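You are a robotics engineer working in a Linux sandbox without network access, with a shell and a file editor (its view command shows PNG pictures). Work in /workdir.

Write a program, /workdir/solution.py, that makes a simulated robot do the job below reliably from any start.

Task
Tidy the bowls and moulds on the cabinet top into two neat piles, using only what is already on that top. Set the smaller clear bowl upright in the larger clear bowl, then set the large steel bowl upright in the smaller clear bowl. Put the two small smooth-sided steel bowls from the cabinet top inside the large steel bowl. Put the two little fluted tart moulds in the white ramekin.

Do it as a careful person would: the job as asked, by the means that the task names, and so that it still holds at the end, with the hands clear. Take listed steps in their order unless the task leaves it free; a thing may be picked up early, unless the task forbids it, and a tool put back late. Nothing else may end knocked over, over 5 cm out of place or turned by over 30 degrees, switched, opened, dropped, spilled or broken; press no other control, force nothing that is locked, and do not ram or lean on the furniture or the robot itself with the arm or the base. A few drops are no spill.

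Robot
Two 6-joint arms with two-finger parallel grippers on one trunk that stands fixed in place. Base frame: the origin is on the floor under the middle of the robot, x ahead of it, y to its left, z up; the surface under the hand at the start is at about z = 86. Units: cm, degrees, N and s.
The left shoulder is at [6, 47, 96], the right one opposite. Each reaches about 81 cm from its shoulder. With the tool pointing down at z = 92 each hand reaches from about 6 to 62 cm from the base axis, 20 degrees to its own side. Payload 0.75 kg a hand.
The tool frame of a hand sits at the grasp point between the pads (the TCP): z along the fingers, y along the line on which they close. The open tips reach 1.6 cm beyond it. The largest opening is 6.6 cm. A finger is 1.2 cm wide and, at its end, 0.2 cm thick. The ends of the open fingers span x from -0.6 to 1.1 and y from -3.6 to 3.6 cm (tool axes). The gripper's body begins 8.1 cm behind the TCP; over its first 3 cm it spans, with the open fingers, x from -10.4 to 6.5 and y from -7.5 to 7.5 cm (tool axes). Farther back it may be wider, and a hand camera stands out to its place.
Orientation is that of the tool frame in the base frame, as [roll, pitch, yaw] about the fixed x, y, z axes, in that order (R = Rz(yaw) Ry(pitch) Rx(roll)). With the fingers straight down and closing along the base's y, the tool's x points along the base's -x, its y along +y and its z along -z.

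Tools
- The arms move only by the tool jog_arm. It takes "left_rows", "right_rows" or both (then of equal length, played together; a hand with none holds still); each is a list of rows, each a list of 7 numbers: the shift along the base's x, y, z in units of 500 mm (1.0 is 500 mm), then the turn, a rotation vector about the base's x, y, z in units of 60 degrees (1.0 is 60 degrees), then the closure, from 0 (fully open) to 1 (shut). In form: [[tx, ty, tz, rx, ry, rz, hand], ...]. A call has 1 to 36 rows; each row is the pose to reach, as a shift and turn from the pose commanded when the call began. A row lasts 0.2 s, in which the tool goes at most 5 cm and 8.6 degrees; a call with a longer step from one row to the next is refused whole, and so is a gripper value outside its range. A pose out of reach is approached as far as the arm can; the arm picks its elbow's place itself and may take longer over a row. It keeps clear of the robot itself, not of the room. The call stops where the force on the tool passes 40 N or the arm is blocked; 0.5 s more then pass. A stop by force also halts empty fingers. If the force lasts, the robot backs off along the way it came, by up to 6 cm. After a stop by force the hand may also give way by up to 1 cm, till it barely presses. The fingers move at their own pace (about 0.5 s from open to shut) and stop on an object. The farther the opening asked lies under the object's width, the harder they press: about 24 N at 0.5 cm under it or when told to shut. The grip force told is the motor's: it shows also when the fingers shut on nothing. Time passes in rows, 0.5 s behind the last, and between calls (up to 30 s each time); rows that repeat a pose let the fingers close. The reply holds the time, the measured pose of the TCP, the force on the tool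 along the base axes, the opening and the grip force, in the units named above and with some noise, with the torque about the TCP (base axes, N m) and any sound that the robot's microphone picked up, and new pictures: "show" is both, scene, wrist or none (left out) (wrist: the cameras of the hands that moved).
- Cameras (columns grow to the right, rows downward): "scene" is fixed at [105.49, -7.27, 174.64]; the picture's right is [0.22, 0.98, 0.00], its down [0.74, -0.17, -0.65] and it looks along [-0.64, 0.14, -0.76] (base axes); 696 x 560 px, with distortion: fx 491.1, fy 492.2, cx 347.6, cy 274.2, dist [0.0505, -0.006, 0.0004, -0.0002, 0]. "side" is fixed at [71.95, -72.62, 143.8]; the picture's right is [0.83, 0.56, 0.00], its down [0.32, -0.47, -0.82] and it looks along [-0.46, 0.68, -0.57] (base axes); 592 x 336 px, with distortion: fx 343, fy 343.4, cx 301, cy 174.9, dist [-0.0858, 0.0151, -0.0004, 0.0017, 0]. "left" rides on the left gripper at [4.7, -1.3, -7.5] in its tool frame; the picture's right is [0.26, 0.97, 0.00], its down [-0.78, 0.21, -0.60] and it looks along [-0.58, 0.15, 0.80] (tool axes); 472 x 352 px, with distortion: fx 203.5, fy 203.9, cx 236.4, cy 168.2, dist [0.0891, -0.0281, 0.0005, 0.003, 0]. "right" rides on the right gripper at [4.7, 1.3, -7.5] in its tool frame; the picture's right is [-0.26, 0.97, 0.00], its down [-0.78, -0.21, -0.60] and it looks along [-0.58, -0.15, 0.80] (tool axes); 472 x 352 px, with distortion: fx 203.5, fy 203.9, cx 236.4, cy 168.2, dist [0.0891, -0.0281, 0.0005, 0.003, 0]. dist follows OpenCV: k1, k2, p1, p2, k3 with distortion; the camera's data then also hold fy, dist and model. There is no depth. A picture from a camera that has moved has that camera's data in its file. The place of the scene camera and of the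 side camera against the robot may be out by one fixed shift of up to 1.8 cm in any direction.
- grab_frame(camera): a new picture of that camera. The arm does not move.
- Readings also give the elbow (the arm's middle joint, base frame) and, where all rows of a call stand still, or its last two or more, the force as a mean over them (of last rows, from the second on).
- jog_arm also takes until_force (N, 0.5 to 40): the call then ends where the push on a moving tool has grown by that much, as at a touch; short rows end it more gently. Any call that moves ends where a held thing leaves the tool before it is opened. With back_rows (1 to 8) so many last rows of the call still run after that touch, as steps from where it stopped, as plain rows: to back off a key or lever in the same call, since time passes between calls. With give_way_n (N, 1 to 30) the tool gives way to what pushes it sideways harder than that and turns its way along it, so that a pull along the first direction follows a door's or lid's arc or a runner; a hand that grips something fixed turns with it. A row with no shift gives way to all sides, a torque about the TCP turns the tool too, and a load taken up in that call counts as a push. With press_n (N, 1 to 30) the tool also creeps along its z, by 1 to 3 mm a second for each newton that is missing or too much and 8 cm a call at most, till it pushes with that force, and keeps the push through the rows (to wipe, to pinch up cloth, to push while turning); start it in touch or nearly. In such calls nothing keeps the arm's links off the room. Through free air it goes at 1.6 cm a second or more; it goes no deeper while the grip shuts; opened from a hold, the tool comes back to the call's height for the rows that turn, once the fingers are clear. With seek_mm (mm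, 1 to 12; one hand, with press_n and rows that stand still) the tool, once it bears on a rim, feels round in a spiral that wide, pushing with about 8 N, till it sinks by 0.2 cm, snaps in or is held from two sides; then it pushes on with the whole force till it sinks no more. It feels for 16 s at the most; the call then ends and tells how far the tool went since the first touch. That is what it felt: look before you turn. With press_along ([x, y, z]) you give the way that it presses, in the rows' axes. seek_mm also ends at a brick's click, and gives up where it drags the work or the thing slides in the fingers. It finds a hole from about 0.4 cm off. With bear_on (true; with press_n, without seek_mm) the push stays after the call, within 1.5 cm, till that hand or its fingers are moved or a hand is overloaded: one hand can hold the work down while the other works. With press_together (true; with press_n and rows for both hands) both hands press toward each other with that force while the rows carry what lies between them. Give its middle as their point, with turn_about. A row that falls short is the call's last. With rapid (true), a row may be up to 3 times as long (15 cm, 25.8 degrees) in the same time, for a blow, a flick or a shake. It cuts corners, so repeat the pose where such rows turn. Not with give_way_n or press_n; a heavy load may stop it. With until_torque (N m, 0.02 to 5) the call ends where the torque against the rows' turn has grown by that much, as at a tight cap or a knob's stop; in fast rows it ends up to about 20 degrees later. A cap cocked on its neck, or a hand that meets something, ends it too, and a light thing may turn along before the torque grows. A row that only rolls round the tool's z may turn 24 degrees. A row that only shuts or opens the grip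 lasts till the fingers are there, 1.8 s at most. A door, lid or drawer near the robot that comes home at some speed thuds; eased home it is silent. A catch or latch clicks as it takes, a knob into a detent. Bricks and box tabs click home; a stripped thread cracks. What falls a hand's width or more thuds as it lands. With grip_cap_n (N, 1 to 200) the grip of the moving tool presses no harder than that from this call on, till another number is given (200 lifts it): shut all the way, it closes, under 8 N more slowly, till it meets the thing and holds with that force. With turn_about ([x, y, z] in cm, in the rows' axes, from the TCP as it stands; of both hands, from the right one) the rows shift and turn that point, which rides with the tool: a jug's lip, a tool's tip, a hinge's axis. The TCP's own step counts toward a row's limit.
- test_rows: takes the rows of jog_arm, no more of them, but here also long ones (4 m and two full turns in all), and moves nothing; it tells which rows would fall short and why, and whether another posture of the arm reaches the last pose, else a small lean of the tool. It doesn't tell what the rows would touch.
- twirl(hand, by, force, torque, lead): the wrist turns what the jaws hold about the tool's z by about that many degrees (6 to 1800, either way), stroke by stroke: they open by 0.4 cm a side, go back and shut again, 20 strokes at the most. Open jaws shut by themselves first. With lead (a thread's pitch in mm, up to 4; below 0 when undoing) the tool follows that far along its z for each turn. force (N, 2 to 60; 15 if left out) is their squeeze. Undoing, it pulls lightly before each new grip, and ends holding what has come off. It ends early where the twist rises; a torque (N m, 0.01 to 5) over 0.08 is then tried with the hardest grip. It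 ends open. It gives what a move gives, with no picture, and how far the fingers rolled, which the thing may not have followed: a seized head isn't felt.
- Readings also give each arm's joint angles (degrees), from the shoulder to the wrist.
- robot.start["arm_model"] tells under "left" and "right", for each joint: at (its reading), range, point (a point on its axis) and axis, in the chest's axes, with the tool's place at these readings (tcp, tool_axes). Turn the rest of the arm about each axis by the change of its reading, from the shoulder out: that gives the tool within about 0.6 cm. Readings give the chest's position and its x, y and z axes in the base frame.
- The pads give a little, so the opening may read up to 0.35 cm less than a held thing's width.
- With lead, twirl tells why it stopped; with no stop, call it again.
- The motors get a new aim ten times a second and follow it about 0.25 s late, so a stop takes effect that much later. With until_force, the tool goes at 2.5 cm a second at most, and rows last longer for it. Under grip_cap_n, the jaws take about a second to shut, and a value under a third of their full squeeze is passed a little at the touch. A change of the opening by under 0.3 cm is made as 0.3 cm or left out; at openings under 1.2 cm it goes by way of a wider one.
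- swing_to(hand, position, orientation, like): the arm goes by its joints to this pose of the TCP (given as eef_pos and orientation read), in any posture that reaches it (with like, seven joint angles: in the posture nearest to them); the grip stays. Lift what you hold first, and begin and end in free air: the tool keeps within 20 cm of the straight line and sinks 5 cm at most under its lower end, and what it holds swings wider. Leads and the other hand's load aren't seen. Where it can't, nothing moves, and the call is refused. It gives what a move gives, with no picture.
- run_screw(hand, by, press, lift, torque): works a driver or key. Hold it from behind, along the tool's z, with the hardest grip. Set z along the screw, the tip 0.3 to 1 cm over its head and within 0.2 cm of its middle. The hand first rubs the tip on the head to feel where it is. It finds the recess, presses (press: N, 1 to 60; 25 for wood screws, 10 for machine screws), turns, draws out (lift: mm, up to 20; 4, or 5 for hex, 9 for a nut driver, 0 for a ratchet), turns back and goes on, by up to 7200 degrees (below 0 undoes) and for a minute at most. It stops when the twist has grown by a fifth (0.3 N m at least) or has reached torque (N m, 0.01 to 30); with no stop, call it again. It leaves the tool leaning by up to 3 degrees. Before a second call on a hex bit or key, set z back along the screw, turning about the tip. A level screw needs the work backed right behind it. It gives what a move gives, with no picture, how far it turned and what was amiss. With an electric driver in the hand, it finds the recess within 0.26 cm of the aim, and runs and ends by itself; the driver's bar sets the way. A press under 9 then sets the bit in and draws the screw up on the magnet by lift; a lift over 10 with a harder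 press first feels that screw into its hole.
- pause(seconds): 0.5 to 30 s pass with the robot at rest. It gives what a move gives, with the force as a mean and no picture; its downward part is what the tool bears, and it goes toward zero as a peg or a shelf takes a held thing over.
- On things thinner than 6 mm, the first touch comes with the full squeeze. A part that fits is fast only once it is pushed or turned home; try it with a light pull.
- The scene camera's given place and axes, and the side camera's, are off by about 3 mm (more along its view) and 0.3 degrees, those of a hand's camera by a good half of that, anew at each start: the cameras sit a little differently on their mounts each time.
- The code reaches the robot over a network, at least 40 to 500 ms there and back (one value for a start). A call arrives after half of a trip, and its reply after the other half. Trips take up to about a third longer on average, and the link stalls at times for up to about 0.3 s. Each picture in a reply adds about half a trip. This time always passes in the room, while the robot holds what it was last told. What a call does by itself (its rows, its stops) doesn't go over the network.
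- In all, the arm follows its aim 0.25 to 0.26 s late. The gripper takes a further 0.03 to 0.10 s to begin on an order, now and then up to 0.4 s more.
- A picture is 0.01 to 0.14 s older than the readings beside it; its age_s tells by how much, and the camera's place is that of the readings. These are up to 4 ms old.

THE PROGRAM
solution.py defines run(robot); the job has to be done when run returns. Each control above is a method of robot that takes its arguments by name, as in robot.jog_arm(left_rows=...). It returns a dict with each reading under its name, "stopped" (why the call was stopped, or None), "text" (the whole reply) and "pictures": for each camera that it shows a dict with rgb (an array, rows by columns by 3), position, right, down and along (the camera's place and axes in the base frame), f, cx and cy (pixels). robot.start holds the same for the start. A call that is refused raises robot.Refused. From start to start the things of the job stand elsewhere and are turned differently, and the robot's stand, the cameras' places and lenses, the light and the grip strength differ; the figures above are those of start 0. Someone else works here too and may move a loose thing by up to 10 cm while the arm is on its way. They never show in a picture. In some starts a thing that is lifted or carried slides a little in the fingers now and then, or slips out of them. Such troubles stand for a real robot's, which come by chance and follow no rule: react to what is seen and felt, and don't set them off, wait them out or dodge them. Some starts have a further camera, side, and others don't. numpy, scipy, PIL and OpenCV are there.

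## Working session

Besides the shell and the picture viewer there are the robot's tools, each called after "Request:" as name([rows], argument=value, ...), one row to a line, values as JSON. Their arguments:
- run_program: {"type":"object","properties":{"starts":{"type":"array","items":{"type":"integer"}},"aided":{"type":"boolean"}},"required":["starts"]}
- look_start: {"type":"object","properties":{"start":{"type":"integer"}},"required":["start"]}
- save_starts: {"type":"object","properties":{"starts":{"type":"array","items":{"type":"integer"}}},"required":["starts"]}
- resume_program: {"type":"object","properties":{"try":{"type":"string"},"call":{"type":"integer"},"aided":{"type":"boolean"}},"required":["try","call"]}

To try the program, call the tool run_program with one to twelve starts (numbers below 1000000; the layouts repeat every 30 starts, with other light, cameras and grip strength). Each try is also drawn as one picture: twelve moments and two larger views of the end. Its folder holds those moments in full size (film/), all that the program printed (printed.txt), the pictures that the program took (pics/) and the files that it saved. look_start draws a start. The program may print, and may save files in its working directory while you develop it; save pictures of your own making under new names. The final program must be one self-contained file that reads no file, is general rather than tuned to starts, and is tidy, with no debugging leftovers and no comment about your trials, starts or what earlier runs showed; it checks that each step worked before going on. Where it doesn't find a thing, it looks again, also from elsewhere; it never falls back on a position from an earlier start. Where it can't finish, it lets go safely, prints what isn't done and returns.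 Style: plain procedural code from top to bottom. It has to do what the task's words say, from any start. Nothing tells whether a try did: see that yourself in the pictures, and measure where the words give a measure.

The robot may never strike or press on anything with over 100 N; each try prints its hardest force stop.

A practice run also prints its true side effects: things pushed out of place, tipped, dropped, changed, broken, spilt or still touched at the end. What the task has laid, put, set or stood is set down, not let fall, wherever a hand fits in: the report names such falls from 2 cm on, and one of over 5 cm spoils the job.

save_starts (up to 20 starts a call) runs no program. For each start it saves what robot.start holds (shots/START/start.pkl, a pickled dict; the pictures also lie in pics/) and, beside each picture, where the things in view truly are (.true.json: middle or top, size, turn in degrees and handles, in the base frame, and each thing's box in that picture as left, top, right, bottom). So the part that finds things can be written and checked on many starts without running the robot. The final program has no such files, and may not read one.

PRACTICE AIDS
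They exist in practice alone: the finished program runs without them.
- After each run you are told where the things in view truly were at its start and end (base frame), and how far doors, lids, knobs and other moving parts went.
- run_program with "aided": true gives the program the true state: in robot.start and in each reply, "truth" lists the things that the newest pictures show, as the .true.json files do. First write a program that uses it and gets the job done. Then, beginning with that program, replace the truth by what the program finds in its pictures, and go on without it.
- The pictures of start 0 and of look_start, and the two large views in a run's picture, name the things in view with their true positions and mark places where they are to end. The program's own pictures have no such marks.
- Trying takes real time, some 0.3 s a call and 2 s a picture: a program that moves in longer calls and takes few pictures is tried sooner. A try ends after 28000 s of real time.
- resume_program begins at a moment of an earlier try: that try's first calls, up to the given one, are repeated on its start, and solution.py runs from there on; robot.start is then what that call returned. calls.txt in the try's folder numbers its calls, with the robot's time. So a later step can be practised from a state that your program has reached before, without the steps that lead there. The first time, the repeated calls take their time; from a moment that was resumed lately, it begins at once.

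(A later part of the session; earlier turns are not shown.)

View /workdir/v/a.png

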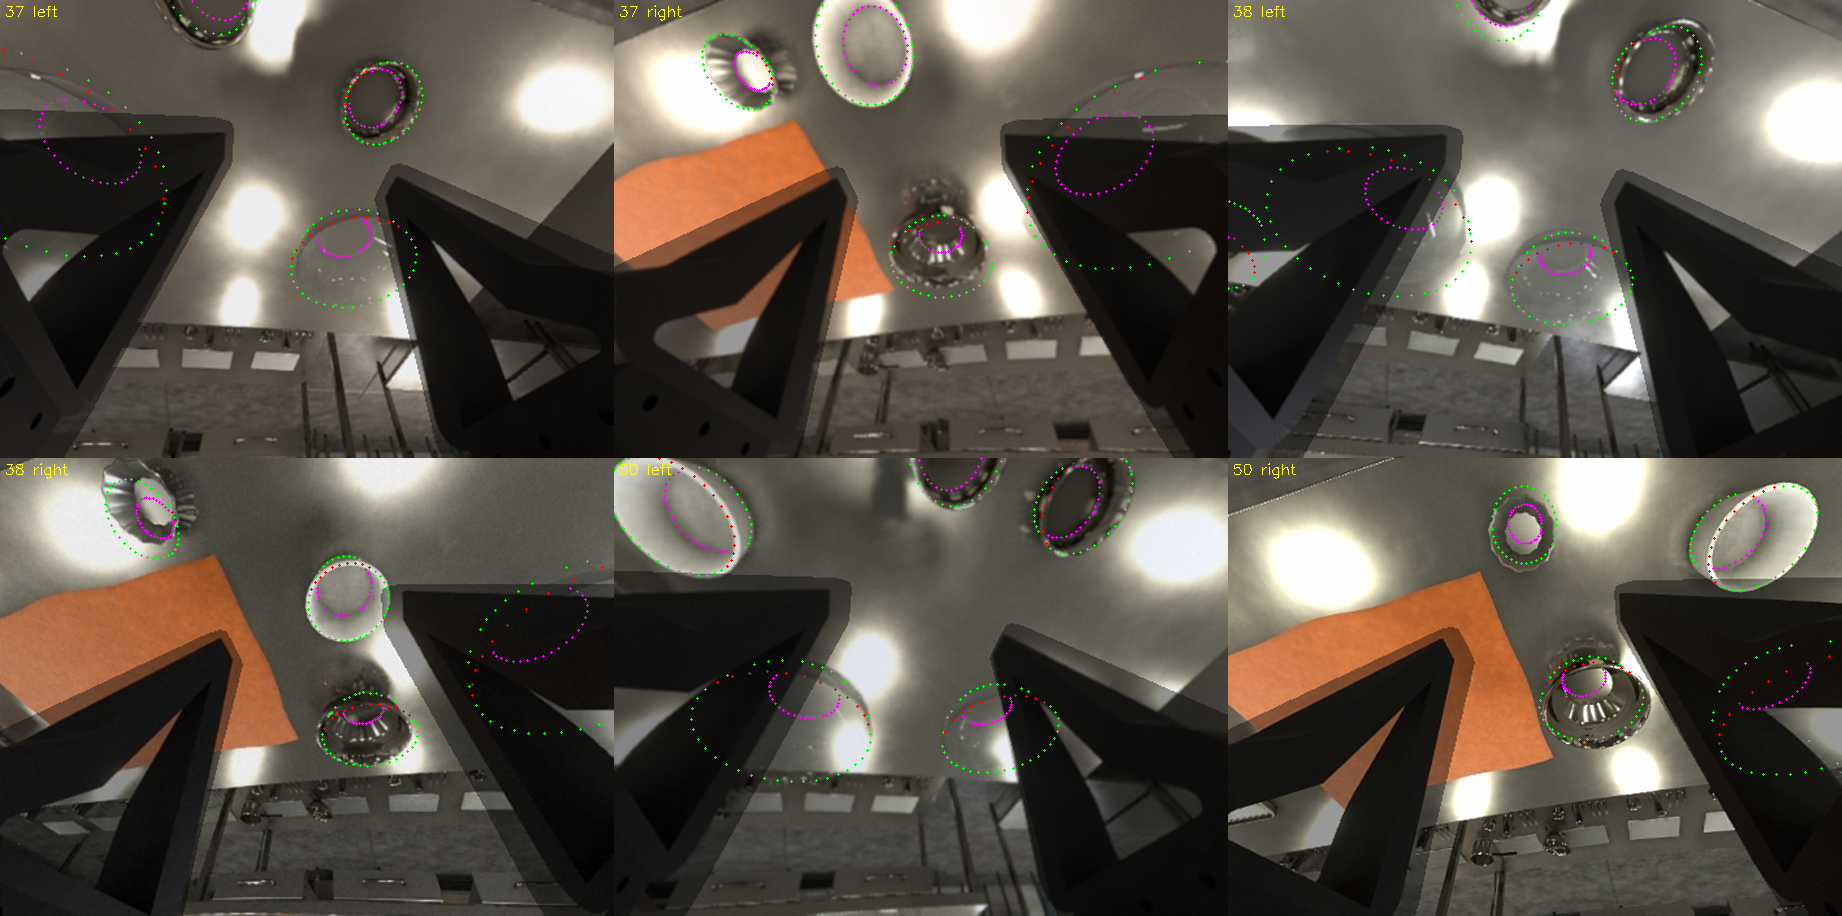

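```bash
cd /workdir; ls; cat motion.py
```

```text
__pycache__
an.py
build.py
built.py
camfit.pkl
cup2.py
data.py
det.py
dev.py
dev_solution.py
fit1.pkl
fit_far.pkl
fit_near.pkl
fr.py
geo.py
hb.py
hb2.py
job.py
keep
kin.py
logger.py
mkw.py
mont.py
motion.py
old
pics
prof.py
prune.py
push.py
reach.py
runs
sag.pkl
sag.py
sag2.py
shift.py
shifts.pkl
shots
sight.py
slips.py
solution.py
start0
summ.py
t_plan.py
tr.py
train.py
train2.py
v
vw.py
w_fixed.pkl
w_hand.pkl
weights.py
wfit.pkl
wfit.py
wfit2.pkl
wr.py
"""Piles the bowls and the tart moulds on the cabinet top.

The things are found by laying models of their outlines over the pictures. The fixed cameras
give the layout; the hand cameras correct each arm's model and show how a thing sits in the
fingers. Each thing is pinched by its wall and lowered into its pile.

Lengths are in cm, angles in degrees. A pose is a 4x4 matrix in the base frame, and a thing's
frame sits at the middle of its foot. A stack is a list of nested things, the lowest first.
"""
import cv2
import numpy as np
from scipy.spatial.transform import Rotation

PILES = {'big': ['mid', 'steel', 'cup', 'cup'], 'ramekin': ['mould', 'mould']}
GLASS = ('big', 'mid')

# wall: outer (radius, height) from foot to rim; floor: radius of the inner floor; seat: height at
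# which the next thing rests in it; lean: slope of the wall at the rim; bite: how far the fingers
# reach below the rim; gape: their opening before the grasp; leeway: their distance from the pile.
KINDS = {
    'ramekin': dict(name='white ramekin', wall=[(3.5, 0), (4.05, 5.0)], thick=0.35, floor=3.1, seat=0.4),
    'steel': dict(name='large steel bowl', wall=[(3.2, 0), (4.6, 1.7), (5.8, 3.6), (6.5, 6.1)],
                  thick=0.2, floor=3.15, seat=0.4, lean=8, bite=2.0, gape=3.6, leeway=1.0),
    'cup': dict(name='small steel bowl', wall=[(3.15, 0), (3.85, 3.4)],
                thick=0.15, floor=2.9, seat=3.1, lean=7, bite=1.5, gape=3.0, leeway=0.7),
    'mould': dict(name='tart mould', wall=[(1.85, 0), (3.1, 2.7)],
                  thick=0.15, floor=1.7, seat=1.5, lean=20, bite=1.25, gape=2.6, leeway=0.25),
    'big': dict(name='larger clear bowl', wall=[(4.6, 0), (7.1, 1.9), (8.8, 4.4), (9.6, 6.6), (9.9, 8.1)],
                thick=0.3, floor=4.8, seat=0.4),
    'mid': dict(name='smaller clear bowl', wall=[(3.9, 0), (6.0, 1.6), (7.45, 3.75), (8.15, 5.6), (8.4, 6.9)],
                thick=0.3, floor=4.1, seat=0.4, lean=12, bite=2.3, gape=4.4, leeway=1.0),
}

TOP = 86.0
UP = np.array([0.0, 0.0, 1.0])
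DOWN = np.diag([-1.0, 1.0, -1.0])
CELL, MAP_ORIGIN, MAP_SHAPE = 0.1, np.array([10.0, -70.0]), (900, 1400)

SHOULDER = {'left': np.array([6.0, 47.0, 96.0]), 'right': np.array([6.0, -47.0, 96.0])}
UPPER_ARM, FOREARM, HAND = 30.58, 30.0, 20.0
EASY_REACH, FULL_REACH = 58.0, 60.2
JOINT_PLAY = np.array([0.25, 1.1, 0.55, 0.35, 0.45, 0.35])
ARM_DOUBT = np.array([0.7, 0.7, 0.7, 1.8, 1.5, 3.0, 0.8, 0.8, 0.3])
MAX_OPENING, RELEASE = 6.6, 1.2

# Costs of a plan: one under EASY is taken at once, one over FEASIBLE is not tried.
EASY, FEASIBLE = 4.0, 12.0


# ---------------------------------------------------------------- geometry

def make_pose(place, turn=np.eye(3)):
    place, turn = np.asarray(place, float), np.asarray(turn)
    pose = np.zeros(np.broadcast_shapes(place.shape[:-1], turn.shape[:-2]) + (4, 4))
    pose[..., :3, :3], pose[..., :3, 3], pose[..., 3, 3] = turn, place, 1
    return pose


def euler(axes, *angles):
    angles = np.stack(np.broadcast_arrays(*angles), -1)
    turns = Rotation.from_euler(axes, angles.reshape(-1, len(axes)), degrees=True).as_matrix()
    return turns.reshape(angles.shape[:-1] + (3, 3))


def apply(pose, points):
    return points @ np.swapaxes(pose[..., :3, :3], -1, -2) + pose[..., None, :3, 3]


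def shifted(pose, by):
    return make_pose(pose[..., :3, 3] + by, pose[..., :3, :3])


def length(vectors):
    return np.linalg.norm(vectors, axis=-1)


def grid(*values):
    """All combinations of the values, one to a row."""
    return np.column_stack([v.ravel() for v in np.meshgrid(*values, indexing='ij')])


def ring(radius, height, count):
    angle = np.linspace(0, 2 * np.pi, count, endpoint=False)
    return np.column_stack([radius * np.cos(angle), radius * np.sin(angle), np.full(count, height)])


def rim(kind):
    """Radius and height of the rim."""
    return KINDS[kind]['wall'][-1]


def shell_points(kind):
    radii, heights = np.transpose(KINDS[kind]['wall'])
    return np.vstack([ring(np.interp(z, heights, radii), z, 20) for z in np.linspace(0, heights[-1], 6)])


def standing(job, *but):
    """The things whose places are known, but for those of the given stacks."""
    return [thing for stack in job['stacks'] if stack[0]['found'] and not any(stack is other for other in but)
            for thing in stack]


def room(places, kind, things):
    """The gap between a rim of this kind at each place and the nearest other rim."""
    gaps = [length(places[:, :2] - thing['at'][:2]) - rim(thing['kind'])[0] - rim(kind)[0] for thing in things]
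    return np.min(gaps + [np.full(len(places), np.inf)], axis=0)


# ---------------------------------------------------------------- the arms' model

def new_arm(side):
    """error: what the six joints' readings are off by, and a shift against the scene camera; doubt: its covariance."""
    return dict(side=side, shoulder=SHOULDER[side], error=np.zeros(9), doubt=np.diag(ARM_DOUBT ** 2),
                lead=np.zeros(6), opening=MAX_OPENING, held=None)


def wrist(arm, poses):
    """From the shoulder to the wrist."""
    return poses[..., :3, 3] - HAND * poses[..., :3, 2] - arm['shoulder'] - arm['error'][6:]


def joints(arm, poses):
    """Heading, upper arm's rise, elbow's bend, and the wrist's roll, pitch and roll."""
    w = wrist(arm, poses)
    span = np.minimum(length(w), UPPER_ARM + FOREARM - 0.01)
    heading = np.degrees(np.arctan2(w[:, 1], w[:, 0]))
    rise = np.degrees(np.arctan2(w[:, 2], length(w[:, :2])))
    upper = np.degrees(np.arccos((UPPER_ARM ** 2 + span ** 2 - FOREARM ** 2) / (2 * UPPER_ARM * span)))
    fore = np.degrees(np.arccos((FOREARM ** 2 + span ** 2 - UPPER_ARM ** 2) / (2 * FOREARM * span)))
    forearm = euler('ZY', heading, 90 - rise + fore)
    hand = Rotation.from_matrix(np.swapaxes(forearm, 1, 2) @ poses[:, :3, :3])
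    return np.column_stack([heading, rise + upper, upper + fore, hand.as_euler('ZYZ', degrees=True)])


def pose_at(arm, q):
    """The hand's pose at these joint angles."""
    upper = euler('ZY', q[..., 0], 90 - q[..., 1])
    forearm = euler('ZY', q[..., 0], 90 - q[..., 1] + q[..., 2])
    hand = forearm @ euler('ZYZ', q[..., 3], q[..., 4], q[..., 5])
    return make_pose(arm['shoulder'] + UPPER_ARM * upper[..., 2] + FOREARM * forearm[..., 2] + HAND * hand[..., 2], hand)


def hand_pose(arm, change=0):
    """Where the hand truly is, or would be with this change to the arm's error."""
    error = arm['error'] + change
    return shifted(pose_at(arm, arm['joints'] + error[..., :6]), error[..., 6:])


def strain(arm, poses):
    """A cost that is 0 where the arm takes these poses with ease."""
    q, span = joints(arm, poses), length(wrist(arm, poses))
    beyond = [20 * (span - FULL_REACH + 0.6), 0.4 * (span - EASY_REACH + 1.5), q[:, 2] - 150, abs(q[:, 3]) - 100,
              20 - q[:, 4], q[:, 4] - 118, abs(q[:, 5]) - 160, 0.002 * abs(abs(q[:, 5]) - 80)]
    return np.maximum(beyond, 0).sum(0)


def within_reach(arm, poses, *like):
    """The poses, drawn level toward the shoulder till they lie within easy reach, or as far out as those in like."""
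    reach = min(max([EASY_REACH] + [length(wrist(arm, pose)) for pose in like]), FULL_REACH)
    w = wrist(arm, poses)
    out = length(w[..., :2])
    excess = np.maximum(out - np.sqrt(reach ** 2 - w[..., 2] ** 2), 0)
    return shifted(poses, -w * [1, 1, 0] * (excess / out)[..., None])


def to_coordinates(arm, poses, axes):
    """Place and Euler angles; the turn about z is counted so that the wrist never rolls through its stop."""
    angles = Rotation.from_matrix(poses[:, :3, :3] @ DOWN).as_euler(axes, degrees=True)
    heading, z = joints(arm, poses)[:, 0], axes.index('Z')
    angles[:, z] = heading + (angles[:, z] - heading + 180) % 360 - 180
    return np.column_stack([poses[:, :3, 3], angles])


def from_coordinates(values, axes):
    return make_pose(values[:, :3], euler(axes, *values[:, 3:].T) @ DOWN)


# ---------------------------------------------------------------- clearance

def hand_points(opening):
    """Points on the fingers and on the underside of the gripper's body, in the tool frame."""
    along, across, outer, side = grid(np.linspace(0, 1, 11), [0, 0.5, 1], [0, 1], [-1, 1]).T
    fingers = np.column_stack([-0.35 - 1.65 * along + across * (1.2 + 3 * along),
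                               side * (opening / 2 + outer * (0.2 + 2.7 * along)), 1.6 - 5.9 * along])
    return np.vstack([fingers, grid([-2.5, 0, 2.9], [-opening / 2 - 2.9, opening / 2 + 2.9], [-5.2, -6.2, -7.2]),
                      grid([-3, 0, 3], np.linspace(-7.5, 7.5, 13), [-8.1]), grid([-3, 3], [-7.5, 7.5], [-11]),
                      grid(np.linspace(-10.4, 6.5, 15), [-3.5, 0, 3.5], [-8.1]),
                      grid([-10.4, 6.5], [-3.5, 3.5], [-11]), grid([3.5, 6.5], [-3, 0, 3], [-7.3])])


def relief(things, margin, hollow=True):
    """Height map of the top with the things on it, grown sideways by margin."""
    heights = np.full(MAP_SHAPE, TOP, np.float32)
    for thing in things:
        kind = KINDS[thing['kind']]
        radii, levels = np.transpose(kind['wall'])
        middle = (thing['at'][:2] - MAP_ORIGIN) / CELL
        size = (radii[-1] + margin) / CELL + 1
        low, high = np.maximum(middle - size, 0).astype(int), np.minimum(middle + size, MAP_SHAPE).astype(int)
        i, j = np.ogrid[low[0]:high[0], low[1]:high[1]]
        r = np.hypot(i - middle[0], j - middle[1]) * CELL
        inside = np.maximum(np.interp(r + margin + kind['thick'], radii, levels), kind['seat'] if hollow else levels[-1])
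        heights[i, j] = np.maximum(heights[i, j], np.where(r <= radii[-1] + margin, thing['at'][2] + inside, 0))
    return heights


def sunk(heights, poses, points):
    """How far each pose must rise for all its points to clear the height map."""
    world = apply(poses, points)
    cell = np.clip((world[..., :2] - MAP_ORIGIN) / CELL + 0.5, 0, np.array(MAP_SHAPE) - 1).astype(int)
    return (heights[cell[..., 0], cell[..., 1]] - world[..., 2]).max(-1)


# ---------------------------------------------------------------- planning

def rim_grip(kind, inward, twist):
    """The hand's pose in a thing's frame when it pinches the wall, the thing's middle to its inward side in y."""
    shape, (radius, height) = KINDS[kind], rim(kind)
    wall = euler('X', inward * shape['lean'])
    depth = shape['bite'] - 1.6 * np.cos(np.radians(twist))
    turn = wall @ euler('Y', twist) @ DOWN
    place = np.array([0, -inward * (radius - shape['thick'] / 2), height]) - depth * wall[:, 2]
    return make_pose(place - 0.25 * turn[:, 0], turn)


def seat_in(pile):
    return pile[-1]['at'] + KINDS[pile[-1]['kind']]['seat'] * UP


def target(job, kind, pile, spot, *but):
    """What plan_put needs to know of a pile, or with an empty pile of a spot on the top."""
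    others = standing(job, pile, *but)
    return dict(kind=kind, seat=seat_in(pile) if pile else spot, level=bool(pile) and pile[-1]['kind'] == kind,
                snug=relief(pile, 0), others=relief(others, 1.5),
                roomy=np.maximum(relief(pile, KINDS[kind]['leeway']), relief(others, 0.2)))


def rate_put(arm, grip, goal, ways):
    """Cost and hand pose for each way (yaw, shift, tilt, roll) to hold a thing as low over its seat as there is room."""
    yaw, shift, tilt, roll = ways.T
    inward, middle, turn = -np.sign(grip[1, 3]), rim(goal['kind'])[1] / 2 * UP, euler('Z', yaw)
    thing = make_pose(goal['seat'] + middle + turn[:, :, 1] * (inward * shift)[:, None],
                      turn @ euler('XY', inward * tilt, roll)) @ make_pose(-middle)
    fingers = hand_points(RELEASE)
    fall = np.maximum(sunk(goal['snug'], thing, shell_points(goal['kind'])), sunk(goal['roomy'], thing @ grip, fingers))
    poses = shifted(thing @ grip, fall[:, None] * UP)
    askew = 0.3 * shift ** 2 + (tilt / np.where(tilt < 0, 26, 20)) ** 2 + (roll / 16) ** 2
    cost = fall + 2 * np.maximum(fall - 1.3, 0) + askew * (4 if goal['level'] else 1) + strain(arm, poses)
    return cost + np.clip(sunk(goal['others'], poses, fingers) + 0.5, 0, 2), poses


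def plan_put(arm, grip, goal, yaw=None):
    """Cost, hand pose and the thing's yaw for the best way to leave it at its seat with room to open the fingers."""
    yaws = np.arange(0, 360, 10.0) if yaw is None else np.array([yaw])
    yaws = yaws[np.argsort(strain(arm, make_pose(goal['seat'], euler('Z', yaws)) @ grip))[:4]]
    ways = grid(yaws, [0, 0.4, 0.8], [-24, -16, -8, 0, 8], [-8, 0, 8])
    steps = np.random.default_rng(0).normal(size=(100, 4)) * [10 if yaw is None else 2, 0.3, 5, 5]
    for scale in (1, 0.6, 0.3, 0):
        cost, poses = rate_put(arm, grip, goal, ways)
        best = cost.argmin()
        ways = ways[best] + np.vstack([np.zeros(4), scale * steps])
    return cost[best], poses[best], ways[0, 0]


def carry_strain(arm, picks, put):
    """The worst strain on the way from each pick to put."""
    start, end = to_coordinates(arm, picks, 'ZXY'), to_coordinates(arm, put[None], 'ZXY')
    worst = 0.001 * abs(end - start)[:, 3]
    for part in (0.15, 0.3, 0.5, 0.7, 0.85):
        poses = shifted(from_coordinates(start + part * (end - start), 'ZXY'), 7 * UP)
        drawn = within_reach(arm, poses)
        worst = np.maximum(worst, strain(arm, drawn) - 0.7 + 0.15 * length((poses - drawn)[:, :3, 3]))
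    return worst


def plan_move(job, arm, stack, start, pile, spot=None):
    """The grip and the hand poses with which this arm best takes a thing from start to a pile or a spot."""
    kind, others = stack[0]['kind'], standing(job, stack)
    goal = target(job, kind, pile, spot, stack)
    crowding = [(weight, relief(others, margin)) for weight, margin in ((5, 0.3), (0.7, 1.0), (0.2, 2.0))]
    fingers = hand_points(KINDS[kind]['gape'])
    best = dict(cost=np.inf)
    for twist, inward in grid([0, -15, 15, -28, 28, -40, 40], [-1, 1]):
        grip = rim_grip(kind, inward, twist)
        picks = make_pose(start, euler('Z', np.arange(0, 360, 7.5))) @ grip
        cost = (twist / 35) ** 2 + 0.5 * (inward * arm['shoulder'][1] < 0) + strain(arm, picks)
        cost += sum(weight * np.clip(sunk(heights, picks, fingers) + 0.5, 0, 2) for weight, heights in crowding)
        if cost.min() < min(best['cost'], FEASIBLE):
            put_cost, put, _ = plan_put(arm, grip, goal)
            cost += put_cost + carry_strain(arm, picks, put)
            if cost.min() < best['cost']:
                best = dict(cost=cost.min(), arm=arm, grip=grip, pick=picks[cost.argmin()], put=put, pile=pile, spot=spot)
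    return best


def free_spots(job, stack):
    """Places on the top, among the things, where both arms could handle this one; the best first."""
    radius = rim(stack[0]['kind'])[0]
    spots = grid(np.arange(25.0, 80), np.arange(-30.0, 31), [TOP])
    inland = np.array([cv2.pointPolygonTest(job['known_top'], (x, y), True) for x, y, _ in spots])
    gap = room(spots, stack[0]['kind'], standing(job, stack))
    far = np.max([length((spots - shoulder)[:, :2]) for shoulder in SHOULDER.values()], axis=0)
    cost = np.maximum(far - 60, 0) / 3 + np.maximum(4 - gap, 0) + np.maximum(radius + 2 - inland, 0) / 2
    chosen = []
    for i in np.argsort(cost):
        if gap[i] > 1.0 and inland[i] > 0.8 * radius and all(length(spots[i] - s) > 2.5 for s in chosen):
            chosen.append(spots[i])
    return chosen[:5]


def plan_step(job, stack, pile):
    """Straight to the pile where one arm reaches both, else to a free spot for the other arm to go on from."""
    arms, start = list(job['arms'].values()), stack[0]['at']
    best = min((plan_move(job, arm, stack, start, pile) for arm in arms), key=lambda plan: plan['cost'])
    if best['cost'] > EASY:
        giver, taker = sorted(arms, key=lambda arm: -length(seat_in(pile) - arm['shoulder']))
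        for spot in free_spots(job, stack):
            first = plan_move(job, giver, stack, start, [], spot)
            first['cost'] = max(first['cost'], plan_move(job, taker, stack, spot, pile)['cost']) + 1.0
            best = min(best, first, key=lambda plan: plan['cost'])
            if best['cost'] < EASY:
                break
    return best if best['cost'] < FEASIBLE else None


# ---------------------------------------------------------------- moving

def take_readings(job, reply):
    for side, arm in job['arms'].items():
        arm['reading'] = make_pose(reply[side + '_eef_pos'], euler('xyz', *reply[side + '_orientation']))
        arm['joints'] = joints(new_arm(side), arm['reading'][None])[0]
        arm['elbow'], arm['width'] = np.array(reply[side + '_elbow']), reply[side + '_opening']


def blend(arm, poses, pace, eased):
    """Poses along the given ones, about pace apart. A held thing stays level on the way."""
    axes = 'ZXY' if arm['held'] else 'XYZ'
    knots = to_coordinates(arm, np.array(poses), axes)
    change = np.diff(knots, axis=0)
    way = np.r_[0, np.cumsum(np.maximum(length(change[:, :3]), length(change[:, 3:]) / 2.2) + 1e-6)]
    count = int(np.ceil(way[-1] / pace)) + 2
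    speed = np.minimum(np.minimum(np.arange(count), np.arange(count)[::-1]) + 1, 3 if eased else 1)
    at = np.r_[0, np.cumsum(speed)] / speed.sum() * way[-1]
    path = from_coordinates(np.column_stack([np.interp(at, way, column) for column in knots.T]), axes)
    return within_reach(arm, path, poses[0], poses[-1])


def jog_rows(commands, closure):
    """Rows from the first command through the others, split into calls."""
    steps = [commands[0]]
    for command in commands[1:]:
        last = steps[-1]
        shift = command[:3, 3] - last[:3, 3]
        turn = Rotation.from_matrix(command[:3, :3] @ last[:3, :3].T).as_rotvec()
        count = int(max(length(shift) / 4.5, np.degrees(length(turn)) / 8)) + 1
        steps += [make_pose(last[:3, 3] + shift * k / count,
                            Rotation.from_rotvec(turn * k / count).as_matrix() @ last[:3, :3])
                  for k in range(1, count + 1)]
    calls = []
    for first in range(0, len(steps) - 1, 36):
        part = np.array(steps[first:first + 37])
        turns = Rotation.from_matrix(part[1:, :3, :3] @ part[0, :3, :3].T).as_rotvec(degrees=True)
        shifts = part[1:, :3, 3] - part[0, :3, 3]
        calls.append(np.column_stack([shifts / 50, turns / 60, np.full(len(turns), closure)]).tolist())
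    return calls


def play(job, arm, path, gain):
    """Run along the path, leading each joint by its play. Tells why the arm stopped short, or None."""
    q = joints(arm, path) - arm['error'][:6]
    q[0] = arm['joints']
    leads = [arm['lead']]
    for change in np.diff(q, axis=0):
        leads.append(np.clip(leads[-1] + gain * change, -JOINT_PLAY, JOINT_PLAY))
    arm['lead'] = leads[-1]
    for rows in jog_rows(pose_at(arm, q + leads), 1 - arm['opening'] / MAX_OPENING):
        reply = job['robot'].jog_arm(**{arm['side'] + '_rows': rows})
        take_readings(job, reply)
        if reply['stopped']:
            arm['lead'] = np.zeros(6)
            return reply['stopped']
        if length(path[:, :3, 3] - hand_pose(arm)[:3, 3]).min() > 4:
            return 'off the path'
    return None


def follow(job, arm, waypoints, pace, gain=6):
    """Move through the waypoints. A stretched arm reads its own friction as force, so it goes on after such a stop."""
    for _ in range(3):
        path = blend(arm, [hand_pose(arm), *waypoints], pace, True)
        stop = play(job, arm, path, gain)
        if not stop or 'force' not in stop or length(wrist(arm, hand_pose(arm))) < EASY_REACH - 1.5:
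            break
        waypoints = path[length(path[:-1, :3, 3] - hand_pose(arm)[:3, 3]).argmin() + 1:]
    return not stop


def settle(job, arm, goal, nudges):
    """Work off what the joints' friction has left of the way to a goal."""
    for _ in range(nudges):
        if length(hand_pose(arm)[:3, 3] - goal[:3, 3]) > 0.25:
            follow(job, arm, [goal], 1.0, 0.7)


def set_fingers(job, arm, opening):
    arm['opening'] = opening
    rows = [[0.0] * 6 + [1 - opening / MAX_OPENING]] * 2
    take_readings(job, job['robot'].jog_arm(**{arm['side'] + '_rows': rows}))


def travel(job, arm, goal, points, heights, pace):
    """Move to goal on a way that keeps the points 2 cm above the height map."""
    start = hand_pose(arm)
    path = blend(arm, [start, goal], 1.5, False)
    apart = abs(np.subtract.outer(np.arange(len(path)), np.arange(len(path))))
    for _ in range(2):
        level = path[:, 2, 3] + np.maximum(sunk(heights, path, points) + 2, 0)
        level = (level - 0.9 * np.maximum(apart - 1, 0)).max(1)
        path = within_reach(arm, shifted(path, (level - path[:, 2, 3])[:, None] * UP), start, goal)
    return follow(job, arm, [*path, goal], pace)


def fly(job, arm, goal):
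    """Take the empty hand to goal, over the top of everything."""
    heights = np.maximum(relief(standing(job), 2.5, False), TOP + rim('big')[1])
    return travel(job, arm, within_reach(arm, goal), hand_points(arm['opening']), heights, 3.0)


def park(job, arm):
    """Draw the hand back over the robot's stand, out of the cameras' way."""
    place = arm['shoulder'] + [19, 0, 14]
    for _ in range(2):
        if length(hand_pose(arm)[:3, 3] - place) > 3:
            fly(job, arm, make_pose(place, euler('Z', -45 * np.sign(place[1])) @ DOWN))
```

```bash
cd /workdir; cat sight.py
```

```text
from motion import *
from weights import WEIGHTS
PIXELS_PER_CM = 8.0

# ---------------------------------------------------------------- pictures

def blur(image, sigma):
    return cv2.GaussianBlur(image, (0, 0), sigma)


def make_view(picture, camera):
    """clear is 1 where the picture counts; layers caches what is worked out from it."""
    axes = np.column_stack([picture['right'], picture['down'], picture['along']])
    return dict(picture=picture, weights=WEIGHTS['hand' if camera in SHOULDER else 'fixed'], layers={},
                pose=make_pose(picture['position'], axes), clear=np.ones(picture['rgb'].shape[:2], np.float32))


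def pixels(view, x, y):
    """From a camera's normalised coordinates to its picture."""
    fx, fy, cx, cy = (float(view['picture'][key]) for key in ('f', 'fy', 'cx', 'cy'))
    k1, k2, p1, p2, k3 = map(float, view['picture']['dist'])
    square = np.minimum(x * x + y * y, 2.2)
    swell = 1 + square * (k1 + square * (k2 + square * k3))
    return (fx * (x * swell + 2 * p1 * x * y + p2 * (square + 2 * x * x)) + cx,
            fy * (y * swell + 2 * p2 * x * y + p1 * (square + 2 * y * y)) + cy)


def hide(view, points, margin):
    """Leave the part of the picture that these points span out of account."""
    x, y, z = apply(np.linalg.inv(view['pose']), points).T
    if z.max() > 1:
        corners = np.column_stack(pixels(view, x / np.maximum(z, 0.3), y / np.maximum(z, 0.3)))
        hull = cv2.convexHull(np.clip(corners, -5000, 5000).round().astype(np.int32))
        cv2.fillConvexPoly(view['clear'], hull, 0)
        cv2.polylines(view['clear'], [hull], True, 0, 2 * margin + 1)


def hide_fingers(view, hand, width):
    tip, root = grid([-0.4, 0.9], [-0.1, 0.3], [1.8]), grid([-2, 2.3], [0.4, 2.9], [-4.3])
    knuckle = np.vstack([grid([-2.4, 2.9], [0.5, 2.9], [-5.4]), grid([-2.4, 2], [0.6, 2.9], [-7.3])])
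    for side in (-1, 1):
        for part in (tip, knuckle):
            hide(view, apply(hand, (np.vstack([part, root]) + [0, width / 2, 0]) * [1, side, 1]), 4)


def hide_arm(view, hand, elbow, shoulder):
    hide_fingers(view, hand, 1.5)
    for part in (grid([-3, 3], [-7.7, 7.7], [-7, -13]), grid([-10.5, 8], [-3.5, 3.5], [-7, -13]),
                 grid([-4, 4], [-4, 4], [-11, -23])):
        hide(view, apply(hand, part), 2)
    cube = grid([-3, 3], [-3, 3], [-3, 3])
    for end in (hand[:3, 3] - HAND * hand[:3, 2], shoulder):
        hide(view, np.vstack([end + cube, elbow + cube]), 2)


def layers(view, shrink):
    """Edge direction (two layers), texture and light, and again texture and light with the tint, shrunk so much."""
    if shrink not in view['layers']:
        rgb = cv2.resize(view['picture']['rgb'].astype(np.float32), None, fx=1 / shrink, fy=1 / shrink,
                         interpolation=cv2.INTER_AREA)
        red, green, blue = cv2.split(np.log((rgb + 20) / 120))
        light = blur(red + green + blue, 0.7) / 3
        gy, gx = (slope - blur(slope, 3) for slope in np.gradient(light))
        energy = blur(gx * gx + gy * gy, 0.8)
        scale = energy + 4 * float(np.percentile(energy, 25)) + 4e-6
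        texture = np.log(1 + energy / 2e-4) / 3
        view['layers'][shrink] = (
            cv2.merge([blur(gx * gx - gy * gy, 0.8) / scale, blur(2 * gx * gy, 0.8) / scale, texture, light]),
            cv2.merge([texture, light, blur(green + blue - 2 * red, 1.2)]))
    return view['layers'][shrink]


def sample(image, u, v):
    values = cv2.remap(image, u.reshape(len(u), -1), v.reshape(len(v), -1), cv2.INTER_LINEAR)
    return np.moveaxis(values.reshape(u.shape + (-1,)), -1, 0)


def curves(kind, eye, spokes):
    """Radius, height and visibility, along each spoke, of the outline, near rim, inner wall and inner floor."""
    shape = KINDS[kind]
    radii, heights = np.transpose(shape['wall'])
    toward = eye[:, :2] @ spokes[:, :2].T
    outermost = np.arctan2(radii - toward[..., None], eye[:, 2, None, None] - heights).argmax(-1)
    r, z = np.empty((2, len(eye), 4, len(spokes)), np.float32)
    waist = 0.53 * heights[-1]
    r[:, 0], z[:, 0] = radii[outermost], heights[outermost]
    r[:, 1], z[:, 1] = rim(kind)
    r[:, 2], z[:, 2] = np.interp(waist, heights, radii) - shape['thick'], waist
    r[:, 3], z[:, 3] = shape['floor'], 0.4
    part = (float(heights[-1]) - z) / np.maximum(eye[:, 2, None, None] - z, 0.1)
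    at_rim = (r * (1 - part)) ** 2 + 2 * r * (1 - part) * part * toward[:, None]
    seen = at_rim + (part * length(eye[:, :2])[:, None, None]) ** 2 < (radii[-1] - 0.3) ** 2
    seen[:, 0], seen[:, 1] = True, outermost < len(radii) - 1
    return r, z, seen


def cues(view, kind, poses):
    """For each pose, what the picture shows along the curves of such a thing; hidden parts add nothing."""
    spokes, tangents = (points.astype(np.float32) for points in (ring(1, 0, 36), np.cross(UP, ring(1, 0, 36))))
    to_camera = (np.linalg.inv(view['pose']) @ poses).astype(np.float32)
    turn, place = to_camera[:, :3, :3], to_camera[:, :3, 3]
    eye = -np.einsum('kij,ki->kj', turn, place)
    r, z, seen = curves(kind, eye, spokes)
    spoke, tangent = (turn @ spokes.T)[:, None], (turn @ tangents.T)[:, None]
    x, y, depth = (r * spoke[:, :, i] + z * turn[:, i, 2, None, None] + place[:, i, None, None] for i in range(3))
    depth = np.maximum(depth, 0.5)
    x, y = x / depth, y / depth
    nx, ny = y * tangent[:, :, 2] - tangent[:, :, 1], tangent[:, :, 0] - x * tangent[:, :, 2]
    norm = np.hypot(nx, ny) + 1e-6
    nx, ny = nx / norm, ny / norm
    u, v = pixels(view, x, y)
    steep = np.clip((eye[:, 2] / length(eye) - 0.3) / 0.15, 0, 1)
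    seen = seen * sample(view['clear'], u, v)[0] * steep[:, None, None]

    detail = view['picture']['f'] / np.median(depth[:, 0, ::6]) / PIXELS_PER_CM
    shrink = max(2 ** (round(2 * np.log2(detail)) / 2), 1)
    on_curve, beside_curve = layers(view, shrink)
    u, v = (u + 0.5) / shrink - 0.5, (v + 0.5) / shrink - 0.5
    cos, sin, texture, light = sample(on_curve, u, v)
    edge = cos * (nx * nx - ny * ny) + 2 * sin * nx * ny
    inside, outside = (sample(beside_curve, u[:, 0] + out * nx[:, 0], v[:, 0] + out * ny[:, 0]) for out in (-2.5, 3))
    step, tint = np.tanh((inside[1] - outside[1]) / 0.3), np.tanh((inside[2] - outside[2]) / 0.05)
    along = np.stack([(cue * seen).mean(2) for cue in (1, edge, texture, light)], -1).reshape(len(poses), -1)
    across = np.stack([(cue * seen[:, 0]).mean(1) for cue in (tint, step, abs(step), outside[0])], -1)
    return np.hstack([along, across])


def evidence(views, kind, poses):
    """Log odds that such a thing stands at each pose. No one view can rule it out, as something may hide it."""
    return np.concatenate([sum(np.logaddexp(cues(view, kind, part) @ view['weights'][kind], -5) for view in views)
                           for part in np.array_split(poses, len(poses) // 1500 + 1)])


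def climb(rate, spread):
    """The best rating among changes drawn with this covariance, which also weighs them, and its change."""
    rng, root = np.random.default_rng(0), np.linalg.cholesky(spread)
    best, cloud = np.zeros(len(spread)), 1.5 * np.eye(len(spread))
    for count in [250 * len(spread)] + [50 * len(spread)] * (2 * len(spread)):
        tries = np.vstack([best, rng.multivariate_normal(best, cloud, count)])
        ratings = rate(tries @ root.T) - 0.5 * length(tries) ** 2
        elite = tries[np.argsort(-ratings)[:20]]
        best, cloud = elite[0], 0.15 * cloud + 0.85 * np.cov(elite.T)
    return ratings.max(), root @ best
```

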